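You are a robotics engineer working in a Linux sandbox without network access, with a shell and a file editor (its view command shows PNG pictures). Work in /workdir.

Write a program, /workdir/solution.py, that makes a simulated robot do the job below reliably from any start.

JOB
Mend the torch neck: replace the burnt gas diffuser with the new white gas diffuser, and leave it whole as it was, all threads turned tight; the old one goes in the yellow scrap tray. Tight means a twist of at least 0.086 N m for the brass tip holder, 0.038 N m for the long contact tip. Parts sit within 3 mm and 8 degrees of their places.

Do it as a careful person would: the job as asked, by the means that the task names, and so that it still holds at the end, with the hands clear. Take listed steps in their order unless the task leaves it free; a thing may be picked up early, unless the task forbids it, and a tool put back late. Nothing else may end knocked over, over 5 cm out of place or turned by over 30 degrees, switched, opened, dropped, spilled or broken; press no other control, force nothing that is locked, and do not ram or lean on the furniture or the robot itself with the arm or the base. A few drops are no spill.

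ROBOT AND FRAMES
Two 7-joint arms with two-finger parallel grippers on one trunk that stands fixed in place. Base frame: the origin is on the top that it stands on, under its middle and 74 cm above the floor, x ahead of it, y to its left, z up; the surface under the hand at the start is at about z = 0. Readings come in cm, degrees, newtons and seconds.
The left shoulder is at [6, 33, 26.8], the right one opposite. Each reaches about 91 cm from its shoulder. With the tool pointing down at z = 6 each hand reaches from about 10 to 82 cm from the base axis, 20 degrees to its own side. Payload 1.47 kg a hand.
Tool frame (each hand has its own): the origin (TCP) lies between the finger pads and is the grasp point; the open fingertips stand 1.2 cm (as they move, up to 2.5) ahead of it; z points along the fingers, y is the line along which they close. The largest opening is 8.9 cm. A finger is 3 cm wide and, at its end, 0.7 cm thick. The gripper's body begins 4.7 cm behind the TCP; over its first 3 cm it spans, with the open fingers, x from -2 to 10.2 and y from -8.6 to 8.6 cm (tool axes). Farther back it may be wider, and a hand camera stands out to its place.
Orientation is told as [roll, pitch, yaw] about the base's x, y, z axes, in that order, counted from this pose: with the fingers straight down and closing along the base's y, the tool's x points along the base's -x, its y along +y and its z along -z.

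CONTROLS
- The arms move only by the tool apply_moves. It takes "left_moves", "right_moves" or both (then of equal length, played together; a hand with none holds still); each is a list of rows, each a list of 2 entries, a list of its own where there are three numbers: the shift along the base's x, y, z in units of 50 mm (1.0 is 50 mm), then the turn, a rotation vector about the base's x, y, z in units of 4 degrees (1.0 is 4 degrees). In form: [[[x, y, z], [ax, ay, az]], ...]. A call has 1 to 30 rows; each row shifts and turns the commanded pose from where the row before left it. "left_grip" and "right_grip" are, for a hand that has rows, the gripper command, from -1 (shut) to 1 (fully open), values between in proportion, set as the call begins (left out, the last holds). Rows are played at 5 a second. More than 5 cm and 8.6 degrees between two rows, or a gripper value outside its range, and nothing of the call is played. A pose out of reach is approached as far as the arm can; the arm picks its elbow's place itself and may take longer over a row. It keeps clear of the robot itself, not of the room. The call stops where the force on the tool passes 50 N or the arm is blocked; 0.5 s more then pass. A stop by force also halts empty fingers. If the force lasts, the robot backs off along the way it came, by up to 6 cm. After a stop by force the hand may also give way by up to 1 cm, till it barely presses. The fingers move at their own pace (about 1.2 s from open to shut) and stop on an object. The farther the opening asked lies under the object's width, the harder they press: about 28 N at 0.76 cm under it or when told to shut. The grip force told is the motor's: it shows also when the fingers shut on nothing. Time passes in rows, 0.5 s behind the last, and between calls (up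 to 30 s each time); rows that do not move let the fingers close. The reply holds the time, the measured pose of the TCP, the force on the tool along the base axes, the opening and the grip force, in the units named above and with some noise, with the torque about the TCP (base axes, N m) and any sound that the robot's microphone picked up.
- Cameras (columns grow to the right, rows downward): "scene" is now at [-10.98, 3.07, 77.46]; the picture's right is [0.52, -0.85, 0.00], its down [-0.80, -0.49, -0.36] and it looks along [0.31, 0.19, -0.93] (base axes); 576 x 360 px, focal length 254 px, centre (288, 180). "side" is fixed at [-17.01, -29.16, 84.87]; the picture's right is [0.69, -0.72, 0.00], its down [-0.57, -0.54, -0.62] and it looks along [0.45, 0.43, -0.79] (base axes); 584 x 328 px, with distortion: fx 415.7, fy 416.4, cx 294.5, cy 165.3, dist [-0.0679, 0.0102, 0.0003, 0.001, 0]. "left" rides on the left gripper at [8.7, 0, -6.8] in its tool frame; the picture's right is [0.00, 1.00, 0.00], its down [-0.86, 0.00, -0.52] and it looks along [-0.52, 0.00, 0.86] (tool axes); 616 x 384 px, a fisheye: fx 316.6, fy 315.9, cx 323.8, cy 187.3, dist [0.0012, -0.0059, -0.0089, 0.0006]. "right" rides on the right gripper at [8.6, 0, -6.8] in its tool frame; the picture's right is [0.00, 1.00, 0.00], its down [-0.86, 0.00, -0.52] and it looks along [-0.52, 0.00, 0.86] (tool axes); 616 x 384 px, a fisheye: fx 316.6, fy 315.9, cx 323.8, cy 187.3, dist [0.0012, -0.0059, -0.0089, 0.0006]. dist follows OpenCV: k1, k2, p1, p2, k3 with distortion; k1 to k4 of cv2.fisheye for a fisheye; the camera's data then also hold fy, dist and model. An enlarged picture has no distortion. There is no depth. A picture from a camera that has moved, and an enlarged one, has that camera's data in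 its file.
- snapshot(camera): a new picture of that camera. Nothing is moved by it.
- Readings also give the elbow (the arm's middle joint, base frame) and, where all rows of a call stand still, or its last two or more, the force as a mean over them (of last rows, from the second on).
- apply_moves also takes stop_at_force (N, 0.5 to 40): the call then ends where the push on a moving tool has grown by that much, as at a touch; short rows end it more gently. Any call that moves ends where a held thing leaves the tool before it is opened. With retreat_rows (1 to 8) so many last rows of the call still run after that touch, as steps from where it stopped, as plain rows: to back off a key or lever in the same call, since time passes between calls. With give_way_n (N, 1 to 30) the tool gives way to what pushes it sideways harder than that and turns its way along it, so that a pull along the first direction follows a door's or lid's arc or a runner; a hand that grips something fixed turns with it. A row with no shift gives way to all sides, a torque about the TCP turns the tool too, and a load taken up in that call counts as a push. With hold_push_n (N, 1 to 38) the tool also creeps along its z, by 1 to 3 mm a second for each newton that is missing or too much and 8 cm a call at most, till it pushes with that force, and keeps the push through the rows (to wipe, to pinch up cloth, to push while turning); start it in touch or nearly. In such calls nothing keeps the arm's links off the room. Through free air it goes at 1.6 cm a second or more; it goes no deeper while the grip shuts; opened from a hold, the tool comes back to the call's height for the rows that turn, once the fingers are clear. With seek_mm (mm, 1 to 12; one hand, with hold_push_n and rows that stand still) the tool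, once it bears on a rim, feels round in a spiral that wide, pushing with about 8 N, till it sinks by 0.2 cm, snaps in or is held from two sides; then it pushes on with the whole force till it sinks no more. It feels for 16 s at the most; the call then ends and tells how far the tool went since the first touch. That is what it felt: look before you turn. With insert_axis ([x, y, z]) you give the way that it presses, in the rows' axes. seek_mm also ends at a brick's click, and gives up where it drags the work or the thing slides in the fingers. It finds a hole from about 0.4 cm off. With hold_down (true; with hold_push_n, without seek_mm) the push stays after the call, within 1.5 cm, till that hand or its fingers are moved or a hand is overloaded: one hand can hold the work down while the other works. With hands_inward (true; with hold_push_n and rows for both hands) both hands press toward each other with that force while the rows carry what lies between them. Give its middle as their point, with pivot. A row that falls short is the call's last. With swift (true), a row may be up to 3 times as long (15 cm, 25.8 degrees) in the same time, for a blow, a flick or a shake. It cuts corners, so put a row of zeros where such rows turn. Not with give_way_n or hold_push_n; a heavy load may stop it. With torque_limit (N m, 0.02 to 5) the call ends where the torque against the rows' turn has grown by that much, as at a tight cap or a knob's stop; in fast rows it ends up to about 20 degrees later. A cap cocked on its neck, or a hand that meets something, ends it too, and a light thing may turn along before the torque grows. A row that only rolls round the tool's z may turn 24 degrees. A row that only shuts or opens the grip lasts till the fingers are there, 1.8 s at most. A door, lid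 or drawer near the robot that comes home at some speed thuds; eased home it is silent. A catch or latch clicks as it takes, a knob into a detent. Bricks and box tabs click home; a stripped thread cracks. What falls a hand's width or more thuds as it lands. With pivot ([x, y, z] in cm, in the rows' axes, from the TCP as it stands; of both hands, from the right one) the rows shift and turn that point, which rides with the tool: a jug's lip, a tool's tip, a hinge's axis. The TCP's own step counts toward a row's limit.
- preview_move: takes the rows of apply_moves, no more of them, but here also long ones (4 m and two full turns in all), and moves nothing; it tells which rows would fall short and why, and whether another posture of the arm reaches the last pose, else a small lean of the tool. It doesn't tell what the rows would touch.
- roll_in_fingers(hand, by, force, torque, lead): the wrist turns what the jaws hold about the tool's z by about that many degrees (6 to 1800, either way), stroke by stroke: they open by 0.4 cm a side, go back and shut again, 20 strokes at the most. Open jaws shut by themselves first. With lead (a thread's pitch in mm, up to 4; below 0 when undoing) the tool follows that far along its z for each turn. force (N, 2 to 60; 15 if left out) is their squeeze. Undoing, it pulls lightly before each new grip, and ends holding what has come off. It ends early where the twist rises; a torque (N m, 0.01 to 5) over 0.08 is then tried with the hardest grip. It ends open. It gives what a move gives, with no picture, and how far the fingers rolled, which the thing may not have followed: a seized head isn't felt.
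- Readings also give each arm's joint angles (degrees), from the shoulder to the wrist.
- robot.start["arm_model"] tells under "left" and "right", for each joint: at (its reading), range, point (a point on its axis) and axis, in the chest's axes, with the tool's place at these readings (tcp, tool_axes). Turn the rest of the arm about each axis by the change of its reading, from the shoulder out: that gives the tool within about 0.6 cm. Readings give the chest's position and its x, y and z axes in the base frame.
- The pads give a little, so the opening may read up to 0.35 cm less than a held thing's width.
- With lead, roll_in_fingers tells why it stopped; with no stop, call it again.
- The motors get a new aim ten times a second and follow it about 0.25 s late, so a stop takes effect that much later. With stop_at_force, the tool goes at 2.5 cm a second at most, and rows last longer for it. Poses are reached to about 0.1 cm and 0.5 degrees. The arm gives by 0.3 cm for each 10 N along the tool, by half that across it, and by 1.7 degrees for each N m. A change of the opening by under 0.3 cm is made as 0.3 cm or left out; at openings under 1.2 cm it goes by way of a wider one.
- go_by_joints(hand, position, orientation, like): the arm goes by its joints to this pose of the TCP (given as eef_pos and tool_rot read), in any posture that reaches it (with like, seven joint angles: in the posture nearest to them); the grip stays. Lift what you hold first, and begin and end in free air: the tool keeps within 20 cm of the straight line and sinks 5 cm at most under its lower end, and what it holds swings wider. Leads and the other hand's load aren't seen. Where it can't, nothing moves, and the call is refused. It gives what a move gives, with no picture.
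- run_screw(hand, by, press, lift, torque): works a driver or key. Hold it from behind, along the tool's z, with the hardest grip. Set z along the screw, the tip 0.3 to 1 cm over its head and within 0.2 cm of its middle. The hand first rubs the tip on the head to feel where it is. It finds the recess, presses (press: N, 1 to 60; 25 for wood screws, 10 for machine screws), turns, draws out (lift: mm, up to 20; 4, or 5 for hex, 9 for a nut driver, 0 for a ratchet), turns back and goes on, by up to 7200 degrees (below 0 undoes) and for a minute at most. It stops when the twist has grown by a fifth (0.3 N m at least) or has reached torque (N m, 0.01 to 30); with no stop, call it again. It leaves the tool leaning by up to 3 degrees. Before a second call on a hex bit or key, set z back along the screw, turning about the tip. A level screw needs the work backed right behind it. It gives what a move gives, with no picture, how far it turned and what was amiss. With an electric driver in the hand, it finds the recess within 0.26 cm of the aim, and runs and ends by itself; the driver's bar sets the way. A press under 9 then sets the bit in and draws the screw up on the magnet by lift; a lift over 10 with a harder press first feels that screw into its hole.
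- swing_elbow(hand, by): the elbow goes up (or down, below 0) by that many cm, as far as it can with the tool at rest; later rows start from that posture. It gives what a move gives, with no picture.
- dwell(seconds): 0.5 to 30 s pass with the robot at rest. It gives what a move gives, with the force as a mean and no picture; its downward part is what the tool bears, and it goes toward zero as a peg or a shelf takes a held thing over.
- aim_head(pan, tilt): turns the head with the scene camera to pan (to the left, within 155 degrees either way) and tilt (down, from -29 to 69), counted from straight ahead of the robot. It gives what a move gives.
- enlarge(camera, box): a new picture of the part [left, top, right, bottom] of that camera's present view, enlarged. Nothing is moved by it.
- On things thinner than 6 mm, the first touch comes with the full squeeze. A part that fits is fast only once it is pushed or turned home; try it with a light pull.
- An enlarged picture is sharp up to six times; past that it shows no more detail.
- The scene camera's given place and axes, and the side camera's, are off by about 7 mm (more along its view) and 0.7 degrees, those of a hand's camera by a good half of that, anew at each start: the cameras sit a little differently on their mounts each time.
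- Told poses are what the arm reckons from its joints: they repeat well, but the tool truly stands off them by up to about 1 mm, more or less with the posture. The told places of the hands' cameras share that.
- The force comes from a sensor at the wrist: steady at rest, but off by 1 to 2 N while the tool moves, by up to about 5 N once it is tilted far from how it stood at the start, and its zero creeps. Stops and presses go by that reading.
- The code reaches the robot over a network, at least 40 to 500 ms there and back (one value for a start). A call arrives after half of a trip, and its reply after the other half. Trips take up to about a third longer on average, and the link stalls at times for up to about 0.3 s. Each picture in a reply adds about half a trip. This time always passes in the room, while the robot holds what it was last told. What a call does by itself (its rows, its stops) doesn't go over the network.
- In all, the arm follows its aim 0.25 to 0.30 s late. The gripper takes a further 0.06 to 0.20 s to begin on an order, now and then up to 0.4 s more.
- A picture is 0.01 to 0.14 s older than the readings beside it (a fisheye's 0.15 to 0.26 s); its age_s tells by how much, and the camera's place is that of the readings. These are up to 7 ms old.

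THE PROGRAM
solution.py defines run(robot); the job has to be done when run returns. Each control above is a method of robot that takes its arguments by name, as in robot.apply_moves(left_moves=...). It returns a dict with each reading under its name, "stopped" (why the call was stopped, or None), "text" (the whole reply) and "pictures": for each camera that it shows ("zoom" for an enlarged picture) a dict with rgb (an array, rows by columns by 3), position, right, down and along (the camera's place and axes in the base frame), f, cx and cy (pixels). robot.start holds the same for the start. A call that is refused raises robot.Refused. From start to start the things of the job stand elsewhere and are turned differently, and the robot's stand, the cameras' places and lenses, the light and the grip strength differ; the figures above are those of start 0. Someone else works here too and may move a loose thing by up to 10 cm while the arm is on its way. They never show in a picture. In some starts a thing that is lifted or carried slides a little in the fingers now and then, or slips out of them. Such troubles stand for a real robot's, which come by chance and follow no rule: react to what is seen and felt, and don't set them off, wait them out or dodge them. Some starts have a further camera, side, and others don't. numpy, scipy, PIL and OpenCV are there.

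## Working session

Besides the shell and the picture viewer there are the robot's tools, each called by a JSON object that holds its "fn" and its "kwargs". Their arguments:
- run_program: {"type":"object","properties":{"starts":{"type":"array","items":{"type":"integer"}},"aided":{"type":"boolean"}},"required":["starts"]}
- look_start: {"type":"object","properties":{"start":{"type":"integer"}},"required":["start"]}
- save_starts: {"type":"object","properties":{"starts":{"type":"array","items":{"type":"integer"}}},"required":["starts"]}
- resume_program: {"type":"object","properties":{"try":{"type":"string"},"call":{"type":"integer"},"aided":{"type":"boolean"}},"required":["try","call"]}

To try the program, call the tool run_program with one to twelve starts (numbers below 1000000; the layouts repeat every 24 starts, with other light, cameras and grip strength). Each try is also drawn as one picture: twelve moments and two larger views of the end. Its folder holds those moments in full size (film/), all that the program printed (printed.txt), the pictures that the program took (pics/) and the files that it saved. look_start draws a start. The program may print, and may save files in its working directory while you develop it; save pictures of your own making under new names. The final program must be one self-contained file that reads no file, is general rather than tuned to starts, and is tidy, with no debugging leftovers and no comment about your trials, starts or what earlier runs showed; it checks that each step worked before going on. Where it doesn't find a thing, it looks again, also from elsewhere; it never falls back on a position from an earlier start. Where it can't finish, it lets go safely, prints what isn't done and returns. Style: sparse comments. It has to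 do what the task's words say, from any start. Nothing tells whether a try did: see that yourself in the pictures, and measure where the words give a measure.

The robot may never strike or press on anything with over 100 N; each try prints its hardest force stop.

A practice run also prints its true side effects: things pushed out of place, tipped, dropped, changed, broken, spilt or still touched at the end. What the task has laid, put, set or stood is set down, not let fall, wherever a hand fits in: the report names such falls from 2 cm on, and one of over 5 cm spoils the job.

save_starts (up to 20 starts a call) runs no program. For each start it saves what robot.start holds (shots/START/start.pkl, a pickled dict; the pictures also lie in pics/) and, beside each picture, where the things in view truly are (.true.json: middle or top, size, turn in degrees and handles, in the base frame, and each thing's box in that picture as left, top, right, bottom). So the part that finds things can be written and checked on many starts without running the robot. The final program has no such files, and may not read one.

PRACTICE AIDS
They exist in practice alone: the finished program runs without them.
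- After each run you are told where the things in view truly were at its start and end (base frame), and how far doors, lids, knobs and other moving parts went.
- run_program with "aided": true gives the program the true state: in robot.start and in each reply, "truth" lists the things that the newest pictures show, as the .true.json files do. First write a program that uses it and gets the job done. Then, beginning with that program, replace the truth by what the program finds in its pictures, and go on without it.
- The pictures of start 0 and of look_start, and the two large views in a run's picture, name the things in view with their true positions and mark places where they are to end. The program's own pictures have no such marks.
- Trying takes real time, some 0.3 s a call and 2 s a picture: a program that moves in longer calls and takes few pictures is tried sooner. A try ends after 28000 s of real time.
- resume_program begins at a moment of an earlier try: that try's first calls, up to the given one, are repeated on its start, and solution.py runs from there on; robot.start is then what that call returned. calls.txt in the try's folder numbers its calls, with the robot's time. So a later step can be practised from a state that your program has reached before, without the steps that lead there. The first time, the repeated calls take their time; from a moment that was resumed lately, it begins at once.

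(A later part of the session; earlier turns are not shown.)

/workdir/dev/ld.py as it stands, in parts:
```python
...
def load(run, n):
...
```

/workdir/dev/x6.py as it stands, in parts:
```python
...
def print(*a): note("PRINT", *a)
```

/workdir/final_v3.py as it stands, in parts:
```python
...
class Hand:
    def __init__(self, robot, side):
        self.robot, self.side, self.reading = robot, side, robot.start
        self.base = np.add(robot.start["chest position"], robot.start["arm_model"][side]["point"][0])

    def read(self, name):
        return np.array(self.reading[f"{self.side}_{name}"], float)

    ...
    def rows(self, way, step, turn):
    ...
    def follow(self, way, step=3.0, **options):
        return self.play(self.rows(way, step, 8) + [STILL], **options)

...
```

{"fn": "run_program", "kwargs": {"starts": [3000,3001,3002,3003,3004,3005,3006,3007,3008,3009,3010,3011]}}

```text
start 3000: the program ran to its end; ended at 773 s after 390 calls; force stops 0; side effects: none; picture: runs/047_start3000/film.png
truly, at the start (base frame, cm): white gas diffuser middle [29.0, 26.3, 1.9], turned -94.0 degrees; long contact tip middle [24.5, 8.0, 12.9], turned -90.0 degrees; push-on nozzle middle [24.5, 8.0, 10.5], turned -90.0 degrees; scrap tray top [23.8, -7.9, 0.4], turned -64.0 degrees; leaflet middle [50.6, 2.8, 12.8], turned -81.0 degrees; contact tip box middle [53.5, 40.0, 1.4], turned -90.0 degrees; torch neck stand middle [24.5, 8.0, 5.6], turned -90.0 degrees; spares board middle [29.0, 26.3, 0.9], turned -94.0 degrees; gas nozzle box middle [61.5, 40.0, 1.8], turned -90.0 degrees; orange spatter blanket middle [24.4, 58.9, 2.3], its own corners [[22.6, 60.0, 0.1], [19.7, 45.6, 2.7], [24.0, 57.9, 6.7], [31.9, 74.5, 0.6]], 24%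 lying open; yellow scrap tray middle [23.8, -7.9, 1.4], turned -64.0 degrees; drive roller box middle [69.5, 40.0, 1.6], turned -90.0 degrees
truly, at the end (base frame, cm): white gas diffuser middle [24.5, 8.0, 8.7], turned -78.0 degrees; long contact tip middle [24.5, 8.0, 12.9], turned -62.0 degrees; push-on nozzle middle [24.5, 8.1, 10.5], turned -66.0 degrees; burnt gas diffuser middle [23.8, -7.8, 1.4], turned -120.0 degrees; scrap tray top [23.8, -7.9, 0.4], turned -64.0 degrees; yellow scrap tray middle [23.8, -7.9, 1.4], turned -64.0 degrees; torch neck stand middle [24.5, 8.0, 5.6], turned -90.0 degrees; leaflet middle [50.6, 2.8, 12.8], turned -81.0 degrees; orange spatter blanket middle [24.4, 58.9, 2.3], its own corners [[22.6, 60.0, 0.1], [19.7, 45.6, 2.7], [24.0, 57.9, 6.7], [31.9, 74.5, 0.6]], 24% lying open; blanket weight middle [32.3, 78.5, 2.3], turned -90.0 degrees; blanket weight middle [25.1, 79.3, 2.3], turned -90.0 degrees; blanket weight middle [17.8, 78.5, 2.3], turned -90.0 degrees
Trying again: the nozzle slipped out of the fingers.
Trying again: the washer slipped out of the fingers.
Done: the new diffuser is in the neck and the burnt one in the tray.

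start 3001: the program ran to its end; ended at 788 s after 424 calls; force stops 0; side effects: none; picture: runs/047_start3001/film.png
truly, at the start (base frame, cm): white gas diffuser middle [28.6, 15.2, 1.9], turned -93.0 degrees; long contact tip middle [24.5, -2.0, 12.9], turned -90.0 degrees; push-on nozzle middle [24.5, -2.0, 10.5], turned -90.0 degrees; scrap tray top [25.9, -17.6, 0.4], turned -110.0 degrees; yellow scrap tray middle [25.9, -17.6, 1.4], turned -110.0 degrees; leaflet middle [48.4, -2.9, 12.8], turned -86.0 degrees; torch neck stand middle [24.5, -2.0, 5.6], turned -90.0 degrees; spares board middle [28.6, 15.2, 0.9], turned -93.0 degrees
truly, at the end (base frame, cm): white gas diffuser middle [24.5, -1.9, 8.7], turned -79.0 degrees; long contact tip middle [24.5, -2.0, 12.9], turned -97.0 degrees; push-on nozzle middle [24.5, -2.0, 10.5], turned -87.0 degrees; burnt gas diffuser middle [25.9, -17.6, 1.4], turned -131.0 degrees; scrap tray top [25.9, -17.6, 0.4], turned -110.0 degrees; yellow scrap tray middle [25.9, -17.6, 1.4], turned -110.0 degrees; torch neck stand middle [24.5, -2.0, 5.6], turned -90.0 degrees; leaflet middle [48.4, -2.9, 12.8], turned -86.0 degrees; blanket weight middle [32.3, 68.5, 2.3], turned -90.0 degrees; blanket weight middle [25.1, 69.3, 2.3], turned -90.0 degrees; blanket weight middle [17.8, 68.5, 2.3], turned -90.0 degrees; weight rack middle [21.5, 77.5, 0.9], turned -90.0 degrees; orange spatter blanket middle [24.5, 48.9, 2.3], its own corners [[22.6, 50.0, 0.1], [19.7, 35.6, 2.7], [24.0, 47.9, 6.7], [31.9, 64.5, 0.6]], 24% lying open; blanket weight middle [10.6, 69.3, 2.3], turned -90.0 degrees; spares board middle [28.6, 15.2, 0.9], turned -93.0 degrees
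Trying again: the tip holder slipped out of the fingers.
Trying again: the tip holder slipped out of the fingers.
Done: the new diffuser is in the neck and the burnt one in the tray.

start 3002: the program ran to its end; ended at 694 s after 340 calls; force stops 0; side effects: none; picture: runs/047_start3002/film.png
truly, at the start (base frame, cm): white gas diffuser middle [25.1, 10.3, 1.9], turned -111.0 degrees; long contact tip middle [24.5, -7.0, 12.9], turned -90.0 degrees; push-on nozzle middle [24.5, -7.0, 10.5], turned -90.0 degrees; scrap tray top [23.5, -27.9, 0.4], turned -111.0 degrees; leaflet middle [49.5, -11.5, 12.8], turned -84.0 degrees; contact tip box middle [53.5, 25.0, 1.4], turned -90.0 degrees; gas nozzle box middle [61.5, 25.0, 1.8], turned -90.0 degrees; yellow scrap tray middle [23.5, -27.9, 1.4], turned -111.0 degrees; drive roller box middle [69.5, 25.0, 1.6], turned -90.0 degrees
truly, at the end (base frame, cm): white gas diffuser middle [24.6, -7.0, 8.7], turned -86.0 degrees; long contact tip middle [24.5, -7.0, 12.9], turned -80.0 degrees; push-on nozzle middle [24.5, -7.0, 10.5], turned -91.0 degrees; burnt gas diffuser middle [25.9, -27.2, 1.4], turned -118.0 degrees; scrap tray top [23.5, -27.9, 0.4], turned -111.0 degrees; yellow scrap tray middle [23.5, -27.9, 1.4], turned -111.0 degrees; leaflet middle [49.5, -11.5, 12.8], turned -84.0 degrees; torch neck stand middle [24.5, -7.0, 5.6], turned -90.0 degrees; blanket weight middle [32.4, 63.5, 2.3], turned -90.0 degrees; blanket weight middle [25.1, 64.3, 2.3], turned -90.0 degrees; blanket weight middle [17.9, 63.5, 2.3], turned -90.0 degrees; weight rack middle [21.5, 72.5, 0.9], turned -90.0 degrees; orange spatter blanket middle [24.5, 43.9, 2.3], its own corners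 [[22.6, 45.0, 0.1], [19.7, 30.6, 2.7], [24.0, 42.9, 6.7], [31.9, 59.5, 0.6]], 24% lying open
Done: the new diffuser is in the neck and the burnt one in the tray.

start 3003: the program ran to its end; ended at 744 s after 359 calls; force stops 0; side effects: none; picture: runs/047_start3003/film.png
truly, at the start (base frame, cm): white gas diffuser middle [26.0, 25.8, 1.9], turned -79.0 degrees; long contact tip middle [24.5, 8.0, 12.9], turned -90.0 degrees; push-on nozzle middle [24.5, 8.0, 10.5], turned -90.0 degrees; scrap tray top [23.8, -8.2, 0.4], turned -91.0 degrees; spares board middle [26.0, 25.8, 0.9], turned -79.0 degrees; leaflet middle [49.9, 8.5, 12.8], turned -83.0 degrees; contact tip box middle [53.5, 40.0, 1.4], turned -90.0 degrees; torch neck stand middle [24.5, 8.0, 5.6], turned -90.0 degrees; gas nozzle box middle [61.5, 40.0, 1.8], turned -90.0 degrees; orange spatter blanket middle [24.5, 58.9, 2.3], its own corners [[22.6, 60.0, 0.1], [19.7, 45.6, 2.7], [24.0, 57.9, 6.7], [31.9, 74.5, 0.6]], 24% lying open
truly, at the end (base frame, cm): white gas diffuser middle [24.6, 8.0, 8.7], turned -64.0 degrees; long contact tip middle [24.5, 8.0, 12.9], turned -63.0 degrees; push-on nozzle middle [24.5, 8.0, 10.5], turned -89.0 degrees; burnt gas diffuser middle [23.7, -8.4, 1.4], turned -122.0 degrees; scrap tray top [23.8, -8.2, 0.4], turned -91.0 degrees; yellow scrap tray middle [23.8, -8.2, 1.4], turned -91.0 degrees; torch neck stand middle [24.5, 8.0, 5.6], turned -90.0 degrees; leaflet middle [49.9, 8.5, 12.8], turned -83.0 degrees; orange spatter blanket middle [24.5, 58.9, 2.3], its own corners [[22.6, 60.0, 0.1], [19.7, 45.6, 2.7], [24.0, 57.9, 6.7], [31.9, 74.5, 0.6]], 24% lying open; blanket weight middle [32.4, 78.5, 2.3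], turned -90.0 degrees; blanket weight middle [25.1, 79.3, 2.3], turned -90.0 degrees; blanket weight middle [17.9, 78.5, 2.3], turned -90.0 degrees
Done: the new diffuser is in the neck and the burnt one in the tray.

start 3004: the program ran to its end; ended at 653 s after 324 calls; force stops 0; side effects: none; picture: runs/047_start3004/film.png
truly, at the start (base frame, cm): white gas diffuser middle [26.3, 14.5, 1.9], turned -109.0 degrees; long contact tip middle [24.5, -2.0, 12.9], turned -90.0 degrees; push-on nozzle middle [24.5, -2.0, 10.5], turned -90.0 degrees; scrap tray top [25.4, -20.0, 0.4], turned -97.0 degrees; leaflet middle [50.3, -3.1, 12.8], turned -103.0 degrees; spares board middle [26.3, 14.5, 0.9], turned -109.0 degrees; torch neck stand middle [24.5, -2.0, 5.6], turned -90.0 degrees; contact tip box middle [53.5, 30.0, 1.4], turned -90.0 degrees; yellow scrap tray middle [25.4, -20.0, 1.4], turned -97.0 degrees; gas nozzle box middle [61.5, 30.0, 1.8], turned -90.0 degrees
truly, at the end (base frame, cm): white gas diffuser middle [24.5, -1.9, 8.7], turned -98.0 degrees; long contact tip middle [24.5, -2.0, 12.9], turned -39.0 degrees; push-on nozzle middle [24.5, -1.9, 10.5], turned -86.0 degrees; burnt gas diffuser middle [25.3, -20.3, 1.4], turned -135.0 degrees; scrap tray top [25.4, -20.0, 0.4], turned -97.0 degrees; yellow scrap tray middle [25.4, -20.0, 1.4], turned -97.0 degrees; torch neck stand middle [24.5, -2.0, 5.6], turned -90.0 degrees; leaflet middle [50.3, -3.1, 12.8], turned -103.0 degrees; blanket weight middle [32.3, 68.5, 2.3], turned -90.0 degrees; blanket weight middle [25.1, 69.3, 2.3], turned -90.0 degrees; blanket weight middle [17.8, 68.5, 2.3], turned -90.0 degrees; weight rack middle [21.5, 77.5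, 0.9], turned -90.0 degrees; orange spatter blanket middle [24.5, 48.9, 2.3], its own corners [[22.6, 50.0, 0.1], [19.7, 35.6, 2.7], [24.0, 47.9, 6.7], [31.9, 64.5, 0.6]], 24% lying open; blanket weight middle [10.6, 69.3, 2.3], turned -90.0 degrees
Done: the new diffuser is in the neck and the burnt one in the tray.

start 3005: the program ran to its end; ended at 599 s after 315 calls; force stops 0; side effects: none; picture: runs/047_start3005/film.png
truly, at the start (base frame, cm): white gas diffuser middle [24.4, 25.2, 1.9], turned -120.0 degrees; long contact tip middle [24.5, 8.0, 12.9], turned -90.0 degrees; push-on nozzle middle [24.5, 8.0, 10.5], turned -90.0 degrees; scrap tray top [23.6, -11.7, 0.4], turned -51.0 degrees; leaflet middle [46.4, 9.4, 12.8], turned -94.0 degrees; torch neck stand middle [24.5, 8.0, 5.6], turned -90.0 degrees; yellow scrap tray middle [23.6, -11.7, 1.4], turned -51.0 degrees; spares board middle [24.4, 25.2, 0.9], turned -120.0 degrees; contact tip box middle [53.5, 40.0, 1.4], turned -90.0 degrees
truly, at the end (base frame, cm): white gas diffuser middle [24.5, 8.0, 8.7], turned -108.0 degrees; long contact tip middle [24.5, 8.0, 12.9], turned -62.0 degrees; push-on nozzle middle [24.5, 8.0, 10.5], turned -89.0 degrees; burnt gas diffuser middle [23.6, -11.6, 1.4], turned -125.0 degrees; scrap tray top [23.6, -11.7, 0.4], turned -51.0 degrees; yellow scrap tray middle [23.6, -11.7, 1.4], turned -51.0 degrees; torch neck stand middle [24.5, 8.0, 5.6], turned -90.0 degrees; leaflet middle [46.4, 9.4, 12.8], turned -94.0 degrees; orange spatter blanket middle [24.5, 58.9, 2.3], its own corners [[22.6, 60.0, 0.1], [19.7, 45.6, 2.7], [24.0, 57.9, 6.7], [31.9, 74.5, 0.6]], 24% lying open; blanket weight middle [32.4, 78.5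, 2.3], turned -90.0 degrees; blanket weight middle [25.1, 79.3, 2.3], turned -90.0 degrees; blanket weight middle [17.9, 78.5, 2.3], turned -90.0 degrees
Done: the new diffuser is in the neck and the burnt one in the tray.

start 3006: the program ran to its end; ended at 770 s after 342 calls; force stops 0; side effects: none; picture: runs/047_start3006/film.png
truly, at the start (base frame, cm): white gas diffuser middle [23.4, 16.9, 1.9], turned -124.0 degrees; long contact tip middle [24.5, -2.0, 12.9], turned -90.0 degrees; push-on nozzle middle [24.5, -2.0, 10.5], turned -90.0 degrees; scrap tray top [26.1, -20.2, 0.4], turned -92.0 degrees; leaflet middle [49.4, -1.8, 12.8], turned -107.0 degrees; yellow scrap tray middle [26.1, -20.2, 1.4], turned -92.0 degrees; spares board middle [23.4, 16.9, 0.9], turned -124.0 degrees; torch neck stand middle [24.5, -2.0, 5.6], turned -90.0 degrees; contact tip box middle [53.5, 30.0, 1.4], turned -90.0 degrees; gas nozzle box middle [61.5, 30.0, 1.8], turned -90.0 degrees
truly, at the end (base frame, cm): white gas diffuser middle [24.6, -2.0, 8.7], turned -117.0 degrees; long contact tip middle [24.5, -2.0, 12.9], turned -102.0 degrees; push-on nozzle middle [24.5, -2.0, 10.5], turned -86.0 degrees; burnt gas diffuser middle [26.1, -20.2, 1.4], turned -137.0 degrees; scrap tray top [26.1, -20.2, 0.4], turned -92.0 degrees; yellow scrap tray middle [26.1, -20.2, 1.4], turned -92.0 degrees; torch neck stand middle [24.5, -2.0, 5.6], turned -90.0 degrees; leaflet middle [49.4, -1.8, 12.8], turned -107.0 degrees; blanket weight middle [32.4, 68.5, 2.3], turned -90.0 degrees; blanket weight middle [25.1, 69.3, 2.3], turned -90.0 degrees; blanket weight middle [17.9, 68.5, 2.3], turned -90.0 degrees; weight rack middle [21.5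, 77.5, 0.9], turned -90.0 degrees; orange spatter blanket middle [24.5, 48.9, 2.3], its own corners [[22.6, 50.0, 0.1], [19.7, 35.6, 2.7], [24.0, 47.9, 6.7], [31.9, 64.5, 0.6]], 24% lying open; blanket weight middle [10.6, 69.3, 2.3], turned -90.0 degrees
Done: the new diffuser is in the neck and the burnt one in the tray.

start 3007: the program ran to its end; ended at 758 s after 350 calls; force stops 0; side effects: none; picture: runs/047_start3007/film.png
truly, at the start (base frame, cm): white gas diffuser middle [25.0, 17.2, 1.9], turned -55.0 degrees; long contact tip middle [24.5, -2.0, 12.9], turned -90.0 degrees; push-on nozzle middle [24.5, -2.0, 10.5], turned -90.0 degrees; scrap tray top [23.4, -24.3, 0.4], turned -88.0 degrees; yellow scrap tray middle [23.4, -24.3, 1.4], turned -88.0 degrees; leaflet middle [49.6, -0.7, 12.8], turned -89.0 degrees; torch neck stand middle [24.5, -2.0, 5.6], turned -90.0 degrees; spares board middle [25.0, 17.2, 0.9], turned -55.0 degrees
truly, at the end (base frame, cm): white gas diffuser middle [24.5, -2.0, 8.7], turned -47.0 degrees; long contact tip middle [24.5, -2.0, 12.9], turned -9.0 degrees; push-on nozzle middle [24.5, -2.0, 10.5], turned -86.0 degrees; burnt gas diffuser middle [20.3, -25.9, 1.4], turned -84.0 degrees; scrap tray top [23.4, -24.3, 0.4], turned -88.0 degrees; yellow scrap tray middle [23.4, -24.3, 1.4], turned -88.0 degrees; blanket weight middle [32.3, 68.5, 2.3], turned -90.0 degrees; torch neck stand middle [24.5, -2.0, 5.6], turned -90.0 degrees; blanket weight middle [25.1, 69.3, 2.3], turned -90.0 degrees; blanket weight middle [17.8, 68.5, 2.3], turned -90.0 degrees; weight rack middle [21.5, 77.5, 0.9], turned -90.0 degrees; orange spatter blanket middle [24.5, 48.9, 2.3], its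 own corners [[22.6, 50.0, 0.1], [19.7, 35.6, 2.7], [24.0, 47.9, 6.7], [31.9, 64.5, 0.6]], 24% lying open; leaflet middle [49.6, -0.7, 12.8], turned -89.0 degrees; blanket weight middle [10.6, 69.3, 2.3], turned -90.0 degrees
Done: the new diffuser is in the neck and the burnt one in the tray.

start 3008: the program ran to its end; ended at 599 s after 312 calls; force stops 0; side effects: none; picture: runs/047_start3008/film.png
truly, at the start (base frame, cm): white gas diffuser middle [27.2, 12.8, 1.9], turned -82.0 degrees; long contact tip middle [24.5, -2.0, 12.9], turned -90.0 degrees; push-on nozzle middle [24.5, -2.0, 10.5], turned -90.0 degrees; scrap tray top [23.1, -20.0, 0.4], turned -110.0 degrees; leaflet middle [46.5, 2.9, 12.8], turned -92.0 degrees; spares board middle [27.2, 12.8, 0.9], turned -82.0 degrees; torch neck stand middle [24.5, -2.0, 5.6], turned -90.0 degrees; contact tip box middle [53.5, 30.0, 1.4], turned -90.0 degrees; yellow scrap tray middle [23.1, -20.0, 1.4], turned -110.0 degrees; gas nozzle box middle [61.5, 30.0, 1.8], turned -90.0 degrees
truly, at the end (base frame, cm): white gas diffuser middle [24.5, -1.9, 8.7], turned -68.0 degrees; red insulating washer middle [24.5, -1.9, 10.0], turned -89.0 degrees; brass tip holder middle [24.5, -2.0, 11.1], turned 53.0 degrees; long contact tip middle [24.5, -2.0, 12.9], turned 53.0 degrees; push-on nozzle middle [38.1, -30.2, 4.0], turned -162.0 degrees; burnt gas diffuser middle [23.7, -19.7, 1.4], turned -131.0 degrees; scrap tray top [23.1, -20.0, 0.4], turned -110.0 degrees; torch neck stand middle [24.5, -2.0, 5.6], turned -90.0 degrees; leaflet middle [46.5, 2.9, 12.8], turned -92.0 degrees; spares board middle [27.2, 12.8, 0.9], turned -82.0 degrees; yellow scrap tray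 middle [23.1, -20.0, 1.4], turned -110.0 degrees; blanket weight middle [32.4, 68.5, 2.3], turned -90.0 degrees; blanket weight middle [25.1, 69.3, 2.3], turned -90.0 degrees; blanket weight middle [17.9, 68.5, 2.3], turned -90.0 degrees; weight rack middle [21.5, 77.5, 0.9], turned -90.0 degrees; orange spatter blanket middle [24.5, 48.9, 2.3], its own corners [[22.6, 50.0, 0.1], [19.7, 35.6, 2.7], [24.0, 47.9, 6.7], [31.9, 64.5, 0.6]], 24% lying open
Trying again: the tip holder slipped out of the fingers.
Stopped: cannot get the fingers round the tip holder. Not done: turn the contact tip tight; push on the nozzle; see that the burnt diffuser is still in the tray.

start 3009: the program ran to its end; ended at 715 s after 363 calls; force stops 0; side effects: none; picture: runs/047_start3009/film.png
truly, at the start (base frame, cm): white gas diffuser middle [23.6, 15.9, 1.9], turned -108.0 degrees; long contact tip middle [24.5, -2.0, 12.9], turned -90.0 degrees; push-on nozzle middle [24.5, -2.0, 10.5], turned -90.0 degrees; scrap tray top [25.2, -19.5, 0.4], turned -70.0 degrees; leaflet middle [50.4, -3.4, 12.8], turned -109.0 degrees; yellow scrap tray middle [25.2, -19.5, 1.4], turned -70.0 degrees; torch neck stand middle [24.5, -2.0, 5.6], turned -90.0 degrees; spares board middle [23.6, 15.9, 0.9], turned -108.0 degrees
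truly, at the end (base frame, cm): white gas diffuser middle [24.5, -2.0, 8.7], turned -100.0 degrees; long contact tip middle [24.5, -2.0, 12.9], turned -10.0 degrees; push-on nozzle middle [24.5, -2.0, 10.5], turned -86.0 degrees; burnt gas diffuser middle [25.1, -19.5, 1.4], turned -133.0 degrees; scrap tray top [25.2, -19.4, 0.4], turned -70.0 degrees; yellow scrap tray middle [25.2, -19.4, 1.4], turned -70.0 degrees; torch neck stand middle [24.5, -2.0, 5.6], turned -90.0 degrees; leaflet middle [50.4, -3.4, 12.8], turned -109.0 degrees; blanket weight middle [32.3, 68.5, 2.3], turned -90.0 degrees; blanket weight middle [25.1, 69.3, 2.3], turned -90.0 degrees; blanket weight middle [17.8, 68.5, 2.3], turned -90.0 degrees; weight rack middle [21.5, 77.5, 0.9], turned -90.0 degrees; orange spatter blanket middle [24.5, 48.9, 2.3], its own corners [[22.6, 50.0, 0.1], [19.7, 35.6, 2.7], [24.0, 47.9, 6.7], [31.9, 64.5, 0.6]], 24% lying open; blanket weight middle [10.6, 69.3, 2.3], turned -90.0 degrees
Trying again: the nozzle has shifted in the fingers.
Done: the new diffuser is in the neck and the burnt one in the tray.

start 3010: the program ran to its end; ended at 759 s after 389 calls; force stops 0; side effects: none; picture: runs/047_start3010/film.png
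truly, at the start (base frame, cm): white gas diffuser middle [25.6, 7.6, 1.9], turned -86.0 degrees; long contact tip middle [24.5, -7.0, 12.9], turned -90.0 degrees; push-on nozzle middle [24.5, -7.0, 10.5], turned -90.0 degrees; scrap tray top [22.3, -27.5, 0.4], turned -80.0 degrees; leaflet middle [48.3, -9.4, 12.8], turned -94.0 degrees; yellow scrap tray middle [22.3, -27.5, 1.4], turned -80.0 degrees; spares board middle [25.6, 7.6, 0.9], turned -86.0 degrees; torch neck stand middle [24.5, -7.0, 5.6], turned -90.0 degrees; contact tip box middle [53.5, 25.0, 1.4], turned -90.0 degrees; gas nozzle box middle [61.5, 25.0, 1.8], turned -90.0 degrees
truly, at the end (base frame, cm): white gas diffuser middle [24.6, -7.0, 8.7], turned -77.0 degrees; long contact tip middle [24.5, -7.0, 12.9], turned -138.0 degrees; push-on nozzle middle [24.6, -6.9, 10.5], turned -91.0 degrees; burnt gas diffuser middle [24.8, -26.6, 1.4], turned 124.0 degrees; scrap tray top [22.3, -27.5, 0.4], turned -80.0 degrees; yellow scrap tray middle [22.3, -27.5, 1.4], turned -80.0 degrees; torch neck stand middle [24.5, -7.0, 5.6], turned -90.0 degrees; leaflet middle [48.3, -9.4, 12.8], turned -94.0 degrees; blanket weight middle [32.4, 63.5, 2.3], turned -90.0 degrees; blanket weight middle [25.1, 64.3, 2.3], turned -90.0 degrees; weight rack middle [21.5, 72.5, 0.9], turned -90.0 degrees; spares board middle [25.6, 7.6, 0.9], turned -86.0 degrees; orange spatter blanket middle [24.5, 43.9, 2.3], its own corners [[22.6, 45.0, 0.1], [19.7, 30.6, 2.7], [24.0, 42.9, 6.7], [31.9, 59.5, 0.6]], 24% lying open
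Trying again: the washer slipped out of the fingers.
Done: the new diffuser is in the neck and the burnt one in the tray.

start 3011: the program ran to its end; ended at 624 s after 307 calls; force stops 0; side effects: none; picture: runs/047_start3011/film.png
truly, at the start (base frame, cm): white gas diffuser middle [28.5, 7.9, 1.9], turned -94.0 degrees; long contact tip middle [24.5, -7.0, 12.9], turned -90.0 degrees; push-on nozzle middle [24.5, -7.0, 10.5], turned -90.0 degrees; scrap tray top [24.2, -24.6, 0.4], turned -108.0 degrees; leaflet middle [50.2, -4.1, 12.8], turned -86.0 degrees; spares board middle [28.5, 7.9, 0.9], turned -94.0 degrees; torch neck stand middle [24.5, -7.0, 5.6], turned -90.0 degrees; contact tip box middle [53.5, 25.0, 1.4], turned -90.0 degrees; yellow scrap tray middle [24.2, -24.6, 1.4], turned -108.0 degrees; gas nozzle box middle [61.5, 25.0, 1.8], turned -90.0 degrees
truly, at the end (base frame, cm): white gas diffuser middle [24.6, -7.0, 8.7], turned -81.0 degrees; long contact tip middle [24.5, -7.0, 12.9], turned -13.0 degrees; push-on nozzle middle [24.5, -6.9, 10.5], turned -90.0 degrees; burnt gas diffuser middle [26.0, -23.8, 1.4], turned -140.0 degrees; scrap tray top [24.2, -24.6, 0.4], turned -108.0 degrees; yellow scrap tray middle [24.2, -24.6, 1.4], turned -108.0 degrees; torch neck stand middle [24.5, -7.0, 5.6], turned -90.0 degrees; leaflet middle [50.2, -4.1, 12.8], turned -86.0 degrees; blanket weight middle [32.4, 63.5, 2.3], turned -90.0 degrees; blanket weight middle [25.1, 64.3, 2.3], turned -90.0 degrees; blanket weight middle [17.9, 63.5, 2.3], turned -90.0 degrees; weight rack middle [21.5, 72.5, 0.9], turned -90.0 degrees; spares board middle [28.5, 7.9, 0.9], turned -94.0 degrees; orange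 spatter blanket middle [24.5, 43.9, 2.3], its own corners [[22.6, 45.0, 0.1], [19.7, 30.6, 2.7], [24.0, 42.9, 6.7], [31.9, 59.5, 0.6]], 24% lying open
Done: the new diffuser is in the neck and the burnt one in the tray.
```

```bash
cd /workdir && tail -32 runs/047_start3008/calls.txt | cut -c1-330; ls runs/047_start3008 runs/047_start3008/pics | tail -12
```

```text
281 483.1 s apply_moves
282 483.3 s preview_move
283 484.7 s apply_moves
284 484.8 s enlarge
285 485.8 s apply_moves
286 486.8 s apply_moves
287 487.8 s apply_moves
288 488.9 s apply_moves
289 489.9 s apply_moves
290 493.1 s apply_moves
291 494.1 s apply_moves
292 495.2 s apply_moves
293 496.2 s apply_moves
294 497.2 s apply_moves
295 575.7 s roll_in_fingers
296 576.7 s apply_moves
297 578.5 s apply_moves
298 578.7 s preview_move
299 582.7 s apply_moves
300 584.5 s swing_elbow
301 584.6 s enlarge
302 585.8 s apply_moves
303 586.8 s apply_moves
304 587.8 s apply_moves
305 588.9 s apply_moves
306 589.9 s apply_moves
307 592.7 s apply_moves
308 593.8 s apply_moves
309 594.8 s apply_moves
310 595.8 s apply_moves
311 596.9 s apply_moves
312 598.9 s apply_moves
288_zoom.json
288_zoom.png
298_zoom.json
298_zoom.png
303_zoom.json
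303_zoom.png
305_zoom.json
305_zoom.png
318_zoom.json
318_zoom.png
336_zoom.json
336_zoom.png
```

```bash
cd /workdir && cat > solution.py <<'E'
def run(robot):
    print(robot.start["text"])
    for i in range(2):
        r = robot.apply_moves(right_moves=[[[0,0,0],[0,0,0]]])
        print(r["text"])
E
```

```text
(no output)
```

{"fn": "resume_program", "kwargs": {"try": "047_start3008", "call": 311}}

```text
start 3008: the program ran to its end; ended at 599 s after 2 calls; force stops 0; side effects: none; picture: runs/048_start3008/film.png
truly, at the start (base frame, cm): white gas diffuser middle [27.2, 12.8, 1.9], turned -82.0 degrees; long contact tip middle [24.5, -2.0, 12.9], turned -90.0 degrees; push-on nozzle middle [24.5, -2.0, 10.5], turned -90.0 degrees; scrap tray top [23.1, -20.0, 0.4], turned -110.0 degrees; leaflet middle [46.5, 2.9, 12.8], turned -92.0 degrees; spares board middle [27.2, 12.8, 0.9], turned -82.0 degrees; torch neck stand middle [24.5, -2.0, 5.6], turned -90.0 degrees; contact tip box middle [53.5, 30.0, 1.4], turned -90.0 degrees; yellow scrap tray middle [23.1, -20.0, 1.4], turned -110.0 degrees; gas nozzle box middle [61.5, 30.0, 1.8], turned -90.0 degrees
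truly, at the end (base frame, cm): white gas diffuser middle [24.5, -1.9, 8.7], turned -68.0 degrees; red insulating washer middle [24.5, -1.9, 10.0], turned -89.0 degrees; brass tip holder middle [24.5, -2.0, 11.1], turned 53.0 degrees; long contact tip middle [24.5, -2.0, 12.9], turned 53.0 degrees; push-on nozzle middle [38.1, -30.2, 4.0], turned -162.0 degrees; burnt gas diffuser middle [23.7, -19.7, 1.4], turned -131.0 degrees; scrap tray top [23.1, -20.0, 0.4], turned -110.0 degrees; torch neck stand middle [24.5, -2.0, 5.6], turned -90.0 degrees; spares board middle [27.2, 12.8, 0.9], turned -82.0 degrees; leaflet middle [46.5, 2.9, 12.8], turned -92.0 degrees; yellow scrap tray middle [23.1, -20.0, 1.4], turned -110.0 degrees; blanket weight middle [32.4, 68.5, 2.3], turned -90.0 degrees; blanket weight middle [25.1, 69.3, 2.3], turned -90.0 degrees; blanket weight middle [17.9, 68.5, 2.3], turned -90.0 degrees; weight rack middle [21.5, 77.5, 0.9], turned -90.0 degrees; orange spatter blanket middle [24.5, 48.9, 2.3], its own corners [[22.6, 50.0, 0.1], [19.7, 35.6, 2.7], [24.0, 47.9, 6.7], [31.9, 64.5, 0.6]], 24% lying open
time_s: 596.9
left_eef_pos: [33.97, 66.98, 39.0]
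left_tool_rot: [0.0, 0.1, -156.0]
left_contact_force: [0.2, -0.2, 0.6]
left_wrist_torque: [0.04, 0.03, -0.02]
left_grip_width: 8.87
left_gripper_force: 0.1
left_joint angles: [44.2, -35.0, -66.7, 95.2, -32.2, 98.7, 0.4]
left_elbow: [-1.5, 46.99, 52.01]
right_eef_pos: [24.58, -2.03, 14.64]
right_tool_rot: [-0.3, -0.3, -11.0]
right_contact_force: [0.1, 0.8, 0.7]
right_wrist_torque: [-0.13, 0.01, 0.01]
right_grip_width: 2.36
right_gripper_force: 0.1
right_joint angles: [-83.4, 17.6, 143.1, 145.8, -14.3, 49.5, -98.5]
right_elbow: [9.68, -37.39, 56.01]
right joints allow a turn about the tool's z of: [280.0, -110.0]
chest position: [0.01, 0.02, 26.79]
chest axes: [[1.0, 0.0, 0.0], [0.0, 1.0, 0.0], [0.0, 0.0, 1.0]]
time_s: 597.7
left_eef_pos: [33.97, 66.98, 39.0]
left_tool_rot: [0.0, 0.1, -156.0]
left_contact_force: [0.1, 0.1, 0.4]
left_mean force: [0.18, -0.02, 0.36]
left_wrist_torque: [-0.02, 0.02, -0.02]
left_grip_width: 8.87
left_gripper_force: 0.1
left_joint angles: [44.2, -35.0, -66.7, 95.2, -32.2, 98.7, 0.4]
left_elbow: [-1.5, 46.99, 52.01]
right_eef_pos: [24.59, -2.03, 14.65]
right_tool_rot: [-0.3, -0.3, -11.0]
right_contact_force: [0.1, 0.7, 0.3]
right_mean force: [-0.01, 0.63, 0.52]
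right_wrist_torque: [-0.12, 0.01, 0.01]
right_grip_width: 2.36
right_gripper_force: 0.0
right_joint angles: [-83.4, 17.6, 143.1, 145.8, -14.3, 49.5, -98.5]
right_elbow: [9.68, -37.49, 55.99]
right joints allow a turn about the tool's z of: [280.0, -110.0]
chest position: [0.01, 0.02, 26.79]
chest axes: [[1.0, 0.0, 0.0], [0.0, 1.0, 0.0], [0.0, 0.0, 1.0]]
time_s: 598.5
left_eef_pos: [33.97, 66.98, 39.0]
left_tool_rot: [0.0, 0.1, -156.0]
left_contact_force: [0.2, -0.1, 0.5]
left_mean force: [0.17, -0.02, 0.31]
left_wrist_torque: [0.02, 0.03, -0.02]
left_grip_width: 8.87
left_gripper_force: 0.0
left_joint angles: [44.2, -35.0, -66.7, 95.2, -32.2, 98.7, 0.4]
left_elbow: [-1.5, 46.99, 52.01]
right_eef_pos: [24.59, -2.03, 14.65]
right_tool_rot: [-0.3, -0.3, -11.0]
right_contact_force: [-0.1, 0.6, 0.7]
right_mean force: [0.01, 0.62, 0.53]
right_wrist_torque: [-0.09, -0.02, 0.01]
right_grip_width: 2.36
right_gripper_force: 0.0
right_joint angles: [-83.4, 17.6, 143.1, 145.8, -14.3, 49.5, -98.5]
right_elbow: [9.68, -37.4, 56.01]
right joints allow a turn about the tool's z of: [280.0, -110.0]
chest position: [0.01, 0.02, 26.79]
chest axes: [[1.0, 0.0, 0.0], [0.0, 1.0, 0.0], [0.0, 0.0, 1.0]]
```

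{"fn": "resume_program", "kwargs": {"try": "047_start3008", "call": 307}}

```text
start 3008: the program ran to its end; ended at 594 s after 2 calls; force stops 0; side effects: none; picture: runs/049_start3008/film.png
truly, at the start (base frame, cm): white gas diffuser middle [27.2, 12.8, 1.9], turned -82.0 degrees; long contact tip middle [24.5, -2.0, 12.9], turned -90.0 degrees; push-on nozzle middle [24.5, -2.0, 10.5], turned -90.0 degrees; scrap tray top [23.1, -20.0, 0.4], turned -110.0 degrees; leaflet middle [46.5, 2.9, 12.8], turned -92.0 degrees; spares board middle [27.2, 12.8, 0.9], turned -82.0 degrees; torch neck stand middle [24.5, -2.0, 5.6], turned -90.0 degrees; contact tip box middle [53.5, 30.0, 1.4], turned -90.0 degrees; yellow scrap tray middle [23.1, -20.0, 1.4], turned -110.0 degrees; gas nozzle box middle [61.5, 30.0, 1.8], turned -90.0 degrees
truly, at the end (base frame, cm): white gas diffuser middle [24.5, -1.9, 8.7], turned -68.0 degrees; red insulating washer middle [24.5, -1.9, 10.0], turned -89.0 degrees; brass tip holder middle [24.5, -2.0, 11.1], turned 53.0 degrees; long contact tip middle [24.5, -2.0, 12.9], turned 53.0 degrees; push-on nozzle middle [38.1, -30.2, 4.0], turned -162.0 degrees; burnt gas diffuser middle [23.7, -19.7, 1.4], turned -131.0 degrees; scrap tray top [23.1, -20.0, 0.4], turned -110.0 degrees; torch neck stand middle [24.5, -2.0, 5.6], turned -90.0 degrees; spares board middle [27.2, 12.8, 0.9], turned -82.0 degrees; leaflet middle [46.5, 2.9, 12.8], turned -92.0 degrees; yellow scrap tray middle [23.1, -20.0, 1.4], turned -110.0 degrees; blanket weight middle [32.4, 68.5, 2.3], turned -90.0 degrees; blanket weight middle [25.1, 69.3, 2.3], turned -90.0 degrees; blanket weight middle [17.9, 68.5,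 2.3], turned -90.0 degrees; weight rack middle [21.5, 77.5, 0.9], turned -90.0 degrees; orange spatter blanket middle [24.5, 48.9, 2.3], its own corners [[22.6, 50.0, 0.1], [19.7, 35.6, 2.7], [24.0, 47.9, 6.7], [31.9, 64.5, 0.6]], 24% lying open
time_s: 592.7
left_eef_pos: [33.97, 66.98, 39.0]
left_tool_rot: [0.0, 0.1, -156.0]
left_contact_force: [0.2, 0.1, 0.3]
left_wrist_torque: [-0.02, 0.03, -0.02]
left_grip_width: 8.87
left_gripper_force: 0.1
left_joint angles: [44.2, -35.0, -66.7, 95.2, -32.2, 98.7, 0.4]
left_elbow: [-1.5, 46.99, 52.01]
right_eef_pos: [24.57, -2.14, 14.75]
right_tool_rot: [0.2, 0.2, -11.0]
right_contact_force: [-0.2, 0.5, 0.3]
right_wrist_torque: [-0.09, -0.04, 0.01]
right_grip_width: 2.36
right_gripper_force: 0.1
right_joint angles: [-83.8, 18.3, 143.1, 146.2, -14.1, 49.3, -99.0]
right_elbow: [9.68, -37.79, 55.91]
right joints allow a turn about the tool's z of: [280.0, -110.0]
chest position: [0.01, 0.02, 26.79]
chest axes: [[1.0, 0.0, 0.0], [0.0, 1.0, 0.0], [0.0, 0.0, 1.0]]
time_s: 593.5
left_eef_pos: [33.97, 66.98, 39.0]
left_tool_rot: [0.0, 0.1, -156.0]
left_contact_force: [0.2, -0.4, 0.4]
left_mean force: [0.19, -0.03, 0.34]
left_wrist_torque: [0.05, 0.03, -0.02]
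left_grip_width: 8.87
left_gripper_force: 0.1
left_joint angles: [44.2, -35.0, -66.7, 95.2, -32.2, 98.7, 0.4]
left_elbow: [-1.5, 46.99, 52.01]
right_eef_pos: [24.56, -2.13, 14.76]
right_tool_rot: [0.2, 0.2, -11.0]
right_contact_force: [-0.1, 0.4, 0.1]
right_mean force: [-0.02, 0.44, 0.36]
right_wrist_torque: [-0.07, -0.01, 0.01]
right_grip_width: 2.36
right_gripper_force: 0.0
right_joint angles: [-83.8, 18.3, 143.1, 146.2, -14.1, 49.3, -99.0]
right_elbow: [9.68, -37.79, 55.91]
right joints allow a turn about the tool's z of: [280.0, -110.0]
chest position: [0.01, 0.02, 26.79]
chest axes: [[1.0, 0.0, 0.0], [0.0, 1.0, 0.0], [0.0, 0.0, 1.0]]
time_s: 594.4
left_eef_pos: [33.97, 66.98, 39.0]
left_tool_rot: [0.0, 0.1, -156.0]
left_contact_force: [0.2, -0.3, 0.4]
left_mean force: [0.19, 0.0, 0.35]
left_wrist_torque: [0.05, 0.03, -0.02]
left_grip_width: 8.87
left_gripper_force: 0.1
left_joint angles: [44.2, -35.0, -66.7, 95.2, -32.2, 98.7, 0.4]
left_elbow: [-1.5, 46.99, 52.01]
right_eef_pos: [24.56, -2.13, 14.76]
right_tool_rot: [0.2, 0.2, -11.0]
right_contact_force: [-0.2, 0.5, 0.4]
right_mean force: [-0.03, 0.4, 0.35]
right_wrist_torque: [-0.09, -0.03, 0.01]
right_grip_width: 2.36
right_gripper_force: 0.1
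right_joint angles: [-83.8, 18.3, 143.1, 146.2, -14.1, 49.3, -99.0]
right_elbow: [9.68, -37.79, 55.91]
right joints allow a turn about the tool's z of: [280.0, -110.0]
chest position: [0.01, 0.02, 26.79]
chest axes: [[1.0, 0.0, 0.0], [0.0, 1.0, 0.0], [0.0, 0.0, 1.0]]
```

{"fn": "resume_program", "kwargs": {"try": "047_start3008", "call": 306}}

```text
start 3008: the program ran to its end; ended at 592 s after 2 calls; force stops 0; side effects: none; picture: runs/050_start3008/film.png
truly, at the start (base frame, cm): white gas diffuser middle [27.2, 12.8, 1.9], turned -82.0 degrees; long contact tip middle [24.5, -2.0, 12.9], turned -90.0 degrees; push-on nozzle middle [24.5, -2.0, 10.5], turned -90.0 degrees; scrap tray top [23.1, -20.0, 0.4], turned -110.0 degrees; leaflet middle [46.5, 2.9, 12.8], turned -92.0 degrees; spares board middle [27.2, 12.8, 0.9], turned -82.0 degrees; torch neck stand middle [24.5, -2.0, 5.6], turned -90.0 degrees; contact tip box middle [53.5, 30.0, 1.4], turned -90.0 degrees; yellow scrap tray middle [23.1, -20.0, 1.4], turned -110.0 degrees; gas nozzle box middle [61.5, 30.0, 1.8], turned -90.0 degrees
truly, at the end (base frame, cm): white gas diffuser middle [24.5, -1.9, 8.7], turned -68.0 degrees; red insulating washer middle [24.5, -1.9, 10.0], turned -89.0 degrees; brass tip holder middle [24.5, -2.0, 11.1], turned 53.0 degrees; long contact tip middle [24.5, -2.0, 12.9], turned 53.0 degrees; push-on nozzle middle [38.1, -30.2, 4.0], turned -162.0 degrees; burnt gas diffuser middle [23.7, -19.7, 1.4], turned -131.0 degrees; scrap tray top [23.1, -20.0, 0.4], turned -110.0 degrees; torch neck stand middle [24.5, -2.0, 5.6], turned -90.0 degrees; spares board middle [27.2, 12.8, 0.9], turned -82.0 degrees; leaflet middle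 [46.5, 2.9, 12.8], turned -92.0 degrees; yellow scrap tray middle [23.1, -20.0, 1.4], turned -110.0 degrees; blanket weight middle [32.4, 68.5, 2.3], turned -90.0 degrees; blanket weight middle [25.1, 69.3, 2.3], turned -90.0 degrees; blanket weight middle [17.9, 68.5, 2.3], turned -90.0 degrees; weight rack middle [21.5, 77.5, 0.9], turned -90.0 degrees; orange spatter blanket middle [24.5, 48.9, 2.3], its own corners [[22.6, 50.0, 0.1], [19.7, 35.6, 2.7], [24.0, 47.9, 6.7], [31.9, 64.5, 0.6]], 24% lying open
time_s: 589.9
left_eef_pos: [33.97, 66.98, 39.0]
left_tool_rot: [0.0, 0.1, -156.0]
left_contact_force: [0.2, 0.0, 0.3]
left_wrist_torque: [0.0, 0.03, -0.02]
left_grip_width: 8.87
left_gripper_force: 0.1
left_joint angles: [44.2, -35.0, -66.7, 95.2, -32.2, 98.7, 0.4]
left_elbow: [-1.5, 46.99, 52.01]
right_eef_pos: [24.55, -2.1, 19.31]
right_tool_rot: [0.2, 0.2, -11.0]
right_contact_force: [0.1, 0.3, 0.5]
right_wrist_torque: [-0.06, 0.01, 0.01]
right_grip_width: 2.36
right_gripper_force: 0.1
right_joint angles: [-84.1, 23.1, 145.4, 141.7, -14.9, 58.4, -97.6]
right_elbow: [9.68, -40.19, 55.41]
right joints allow a turn about the tool's z of: [280.0, -120.0]
chest position: [0.01, 0.02, 26.79]
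chest axes: [[1.0, 0.0, 0.0], [0.0, 1.0, 0.0], [0.0, 0.0, 1.0]]
time_s: 590.7
left_eef_pos: [33.97, 66.98, 39.0]
left_tool_rot: [0.0, 0.1, -156.0]
left_contact_force: [0.2, 0.0, 0.3]
left_mean force: [0.17, -0.01, 0.31]
left_wrist_torque: [0.01, 0.03, -0.02]
left_grip_width: 8.87
left_gripper_force: 0.1
left_joint angles: [44.2, -35.0, -66.7, 95.2, -32.2, 98.7, 0.4]
left_elbow: [-1.5, 46.99, 52.01]
right_eef_pos: [24.56, -2.09, 19.32]
right_tool_rot: [0.2, 0.2, -11.0]
right_contact_force: [-0.2, 0.3, 0.3]
right_mean force: [-0.05, 0.28, 0.28]
right_wrist_torque: [-0.05, -0.04, 0.01]
right_grip_width: 2.36
right_gripper_force: 0.0
right_joint angles: [-84.1, 23.1, 145.4, 141.7, -14.9, 58.3, -97.6]
right_elbow: [9.68, -40.19, 55.41]
right joints allow a turn about the tool's z of: [280.0, -120.0]
chest position: [0.01, 0.02, 26.79]
chest axes: [[1.0, 0.0, 0.0], [0.0, 1.0, 0.0], [0.0, 0.0, 1.0]]
time_s: 591.6
left_eef_pos: [33.97, 66.98, 39.0]
left_tool_rot: [0.0, 0.1, -156.0]
left_contact_force: [0.4, 0.1, 0.3]
left_mean force: [0.22, 0.0, 0.31]
left_wrist_torque: [-0.01, 0.06, -0.02]
left_grip_width: 8.87
left_gripper_force: 0.1
left_joint angles: [44.2, -35.0, -66.7, 95.2, -32.2, 98.7, 0.4]
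left_elbow: [-1.5, 46.99, 52.01]
right_eef_pos: [24.56, -2.1, 19.31]
right_tool_rot: [0.2, 0.2, -11.0]
right_contact_force: [0.0, 0.2, 0.2]
right_mean force: [-0.07, 0.32, 0.31]
right_wrist_torque: [-0.04, 0.0, 0.01]
right_grip_width: 2.36
right_gripper_force: 0.1
right_joint angles: [-84.1, 23.1, 145.4, 141.7, -14.9, 58.3, -97.6]
right_elbow: [9.68, -40.19, 55.41]
right joints allow a turn about the tool's z of: [280.0, -120.0]
chest position: [0.01, 0.02, 26.79]
chest axes: [[1.0, 0.0, 0.0], [0.0, 1.0, 0.0], [0.0, 0.0, 1.0]]
```

```bash
cd /workdir && cp final_v1.py solution.py
```

```text
(no output)
```

```bash
cd /workdir && cp final_v3.py solution.py && cat >> solution.py <<'E'


def run(robot):
    h = Hand(robot, "right")
    print(robot.start["arm_model"]["right"]["range"] if "arm_model" in robot.start else "no model")
    pos, angles = np.array([24.5, -2.1, 14.71]), np.array([0, 0, h.angles[2]])
    for i in range(8):
        h.follow([(pos, angles)], step=1.0)
        print((h.pos - pos).round(2), h.read("tool_rot"), h.read("joint angles"), h.reading["stopped"])
    print(robot.preview_move(right_moves=h.rows([(pos, angles)], 400, 170))["text"])
E
python3 - <<'E'
import pickle
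d=pickle.load(open('/workdir/shots/0/start.pkl','rb'))
print(d['arm_model']['right'])
E
sed -i 's/self.base = np.add(robot.start\["chest position"\], robot.start\["arm_model"\]\[side\]\["point"\]\[0\])/self.base = np.array([6,-33,20.])/' solution.py
grep -h "UNWIND\|elbow" runs/04[1-6]*/log.txt | head -20
```

```text
{'at': [28.89, 8.67, 11.55, 87.59, -1.69, 83.92, -139.53], 'range': [[-175.0, 175.0], [-116.0, 118.0], [-175.0, 175.0], [-3.0, 181.0], [-175.0, 175.0], [-95.0, 178.0], [-175.0, 175.0]], 'point': [[6.0, -33.0, 0.0], [6.0, -33.0, 0.0], [9.87, -30.87, 28.97], [13.81, -27.49, 28.19], [40.49, -5.02, 32.27], [40.49, -5.02, 32.27], [46.26, -0.08, 22.57]], 'axis': [[0.0, 0.0, 1.0], [-0.4831, 0.8756, 0.0], [0.1319, 0.0728, 0.9886], [-0.6467, 0.7622, 0.0302], [0.7562, 0.6457, -0.106], [-0.6493, 0.7605, 0.0008], [-0.0005, 0.0006, -1.0]], 'slides': [False, False, False, False, False, False, False], 'tcp': [46.25, -0.07, 7.59], 'tool_axes': [[-1.0, -0.0003, 0.0005], [-0.0003, 1.0, 0.0006], [-0.0005, 0.0006, -1.0]]}
[ 27]    elbow [22.88, -29.5, 51.11] [174.9, -30.9, -109.2, 129.9, -41.1, 47.2, -60.6]
[ 31]    elbow [5.31, -41.49, 55.31] [73.8, -25.9, -19.0, 152.8, -10.2, 52.5, -101.6]
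[ 47] UNWIND [-27.4 -32.5 -13.9 128.8  -7.5  83.  -82. ]
[ 22]    elbow [-1.0, -41.7, 54.41] [-144.2, 29.7, 145.6, 171.4, -27.9, 37.1, -100.4]
[ 26]    elbow [-9.88, -37.28, 51.62] [-175.4, 41.4, 145.1, 127.9, -22.3, 88.0, -66.1]
[ 26] UNWIND [-28.7 -32.4 -12.9 128.9  -7.1  82.8 -83. ]
[ 36]    elbow [18.19, -13.21, 45.41] [54.1, 41.7, 19.6, 83.8, -15.6, 57.0, -111.0]
[ 37]    elbow [17.3, -12.3, 44.99] [58.3, 42.4, 14.3, 83.1, -11.8, 56.0, -83.3]
[ 32]    elbow [16.97, -13.38, 46.3] [56.1, 39.4, 19.5, 87.7, -14.8, 55.4, -111.1]
[ 33]    elbow [16.11, -12.71, 46.1] [60.2, 39.6, 14.2, 87.9, -11.3, 53.9, -83.4]
[ 37]    elbow [16.6, -13.2, 46.4] [57.9, 39.0, 17.3, 87.0, -12.5, 56.0, -112.6]
[ 38]    elbow [14.1, -12.29, 46.6] [67.5, 38.1, 4.9, 87.4, -3.7, 54.7, -57.8]
[ 39]    elbow [15.5, -12.41, 46.11] [62.7, 39.6, 11.0, 87.5, -8.9, 53.8, -85.0]
[ 27]    elbow [10.49, -38.5, 55.69] [-79.4, 19.9, 139.6, 144.6, -16.2, 52.2, -97.5]
[ 74]    elbow [9.79, -39.7, 55.6] [-83.6, 22.2, 145.2, 141.4, -14.7, 58.0, -97.6]
[ 75]    elbow [10.49, -40.08, 55.42] [-80.2, 23.3, 142.1, 141.7, -16.7, 58.3, -96.0]
[ 33]    elbow [23.99, -29.89, 50.29] [173.8, -33.7, -107.5, 129.0, -44.2, 49.2, -58.6]
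[ 37]    elbow [6.29, -41.79, 55.19] [78.0, -26.1, -23.3, 152.3, -12.3, 52.8, -100.2]
[ 42]    elbow [30.71, -32.99, 43.42] [-170.2, -49.6, 127.1, 96.9, -134.2, -57.7, 174.1]
[ 43] UNWIND [-27.6 -32.6 -13.6 129.1  -7.6  82.8 -82.4]
```

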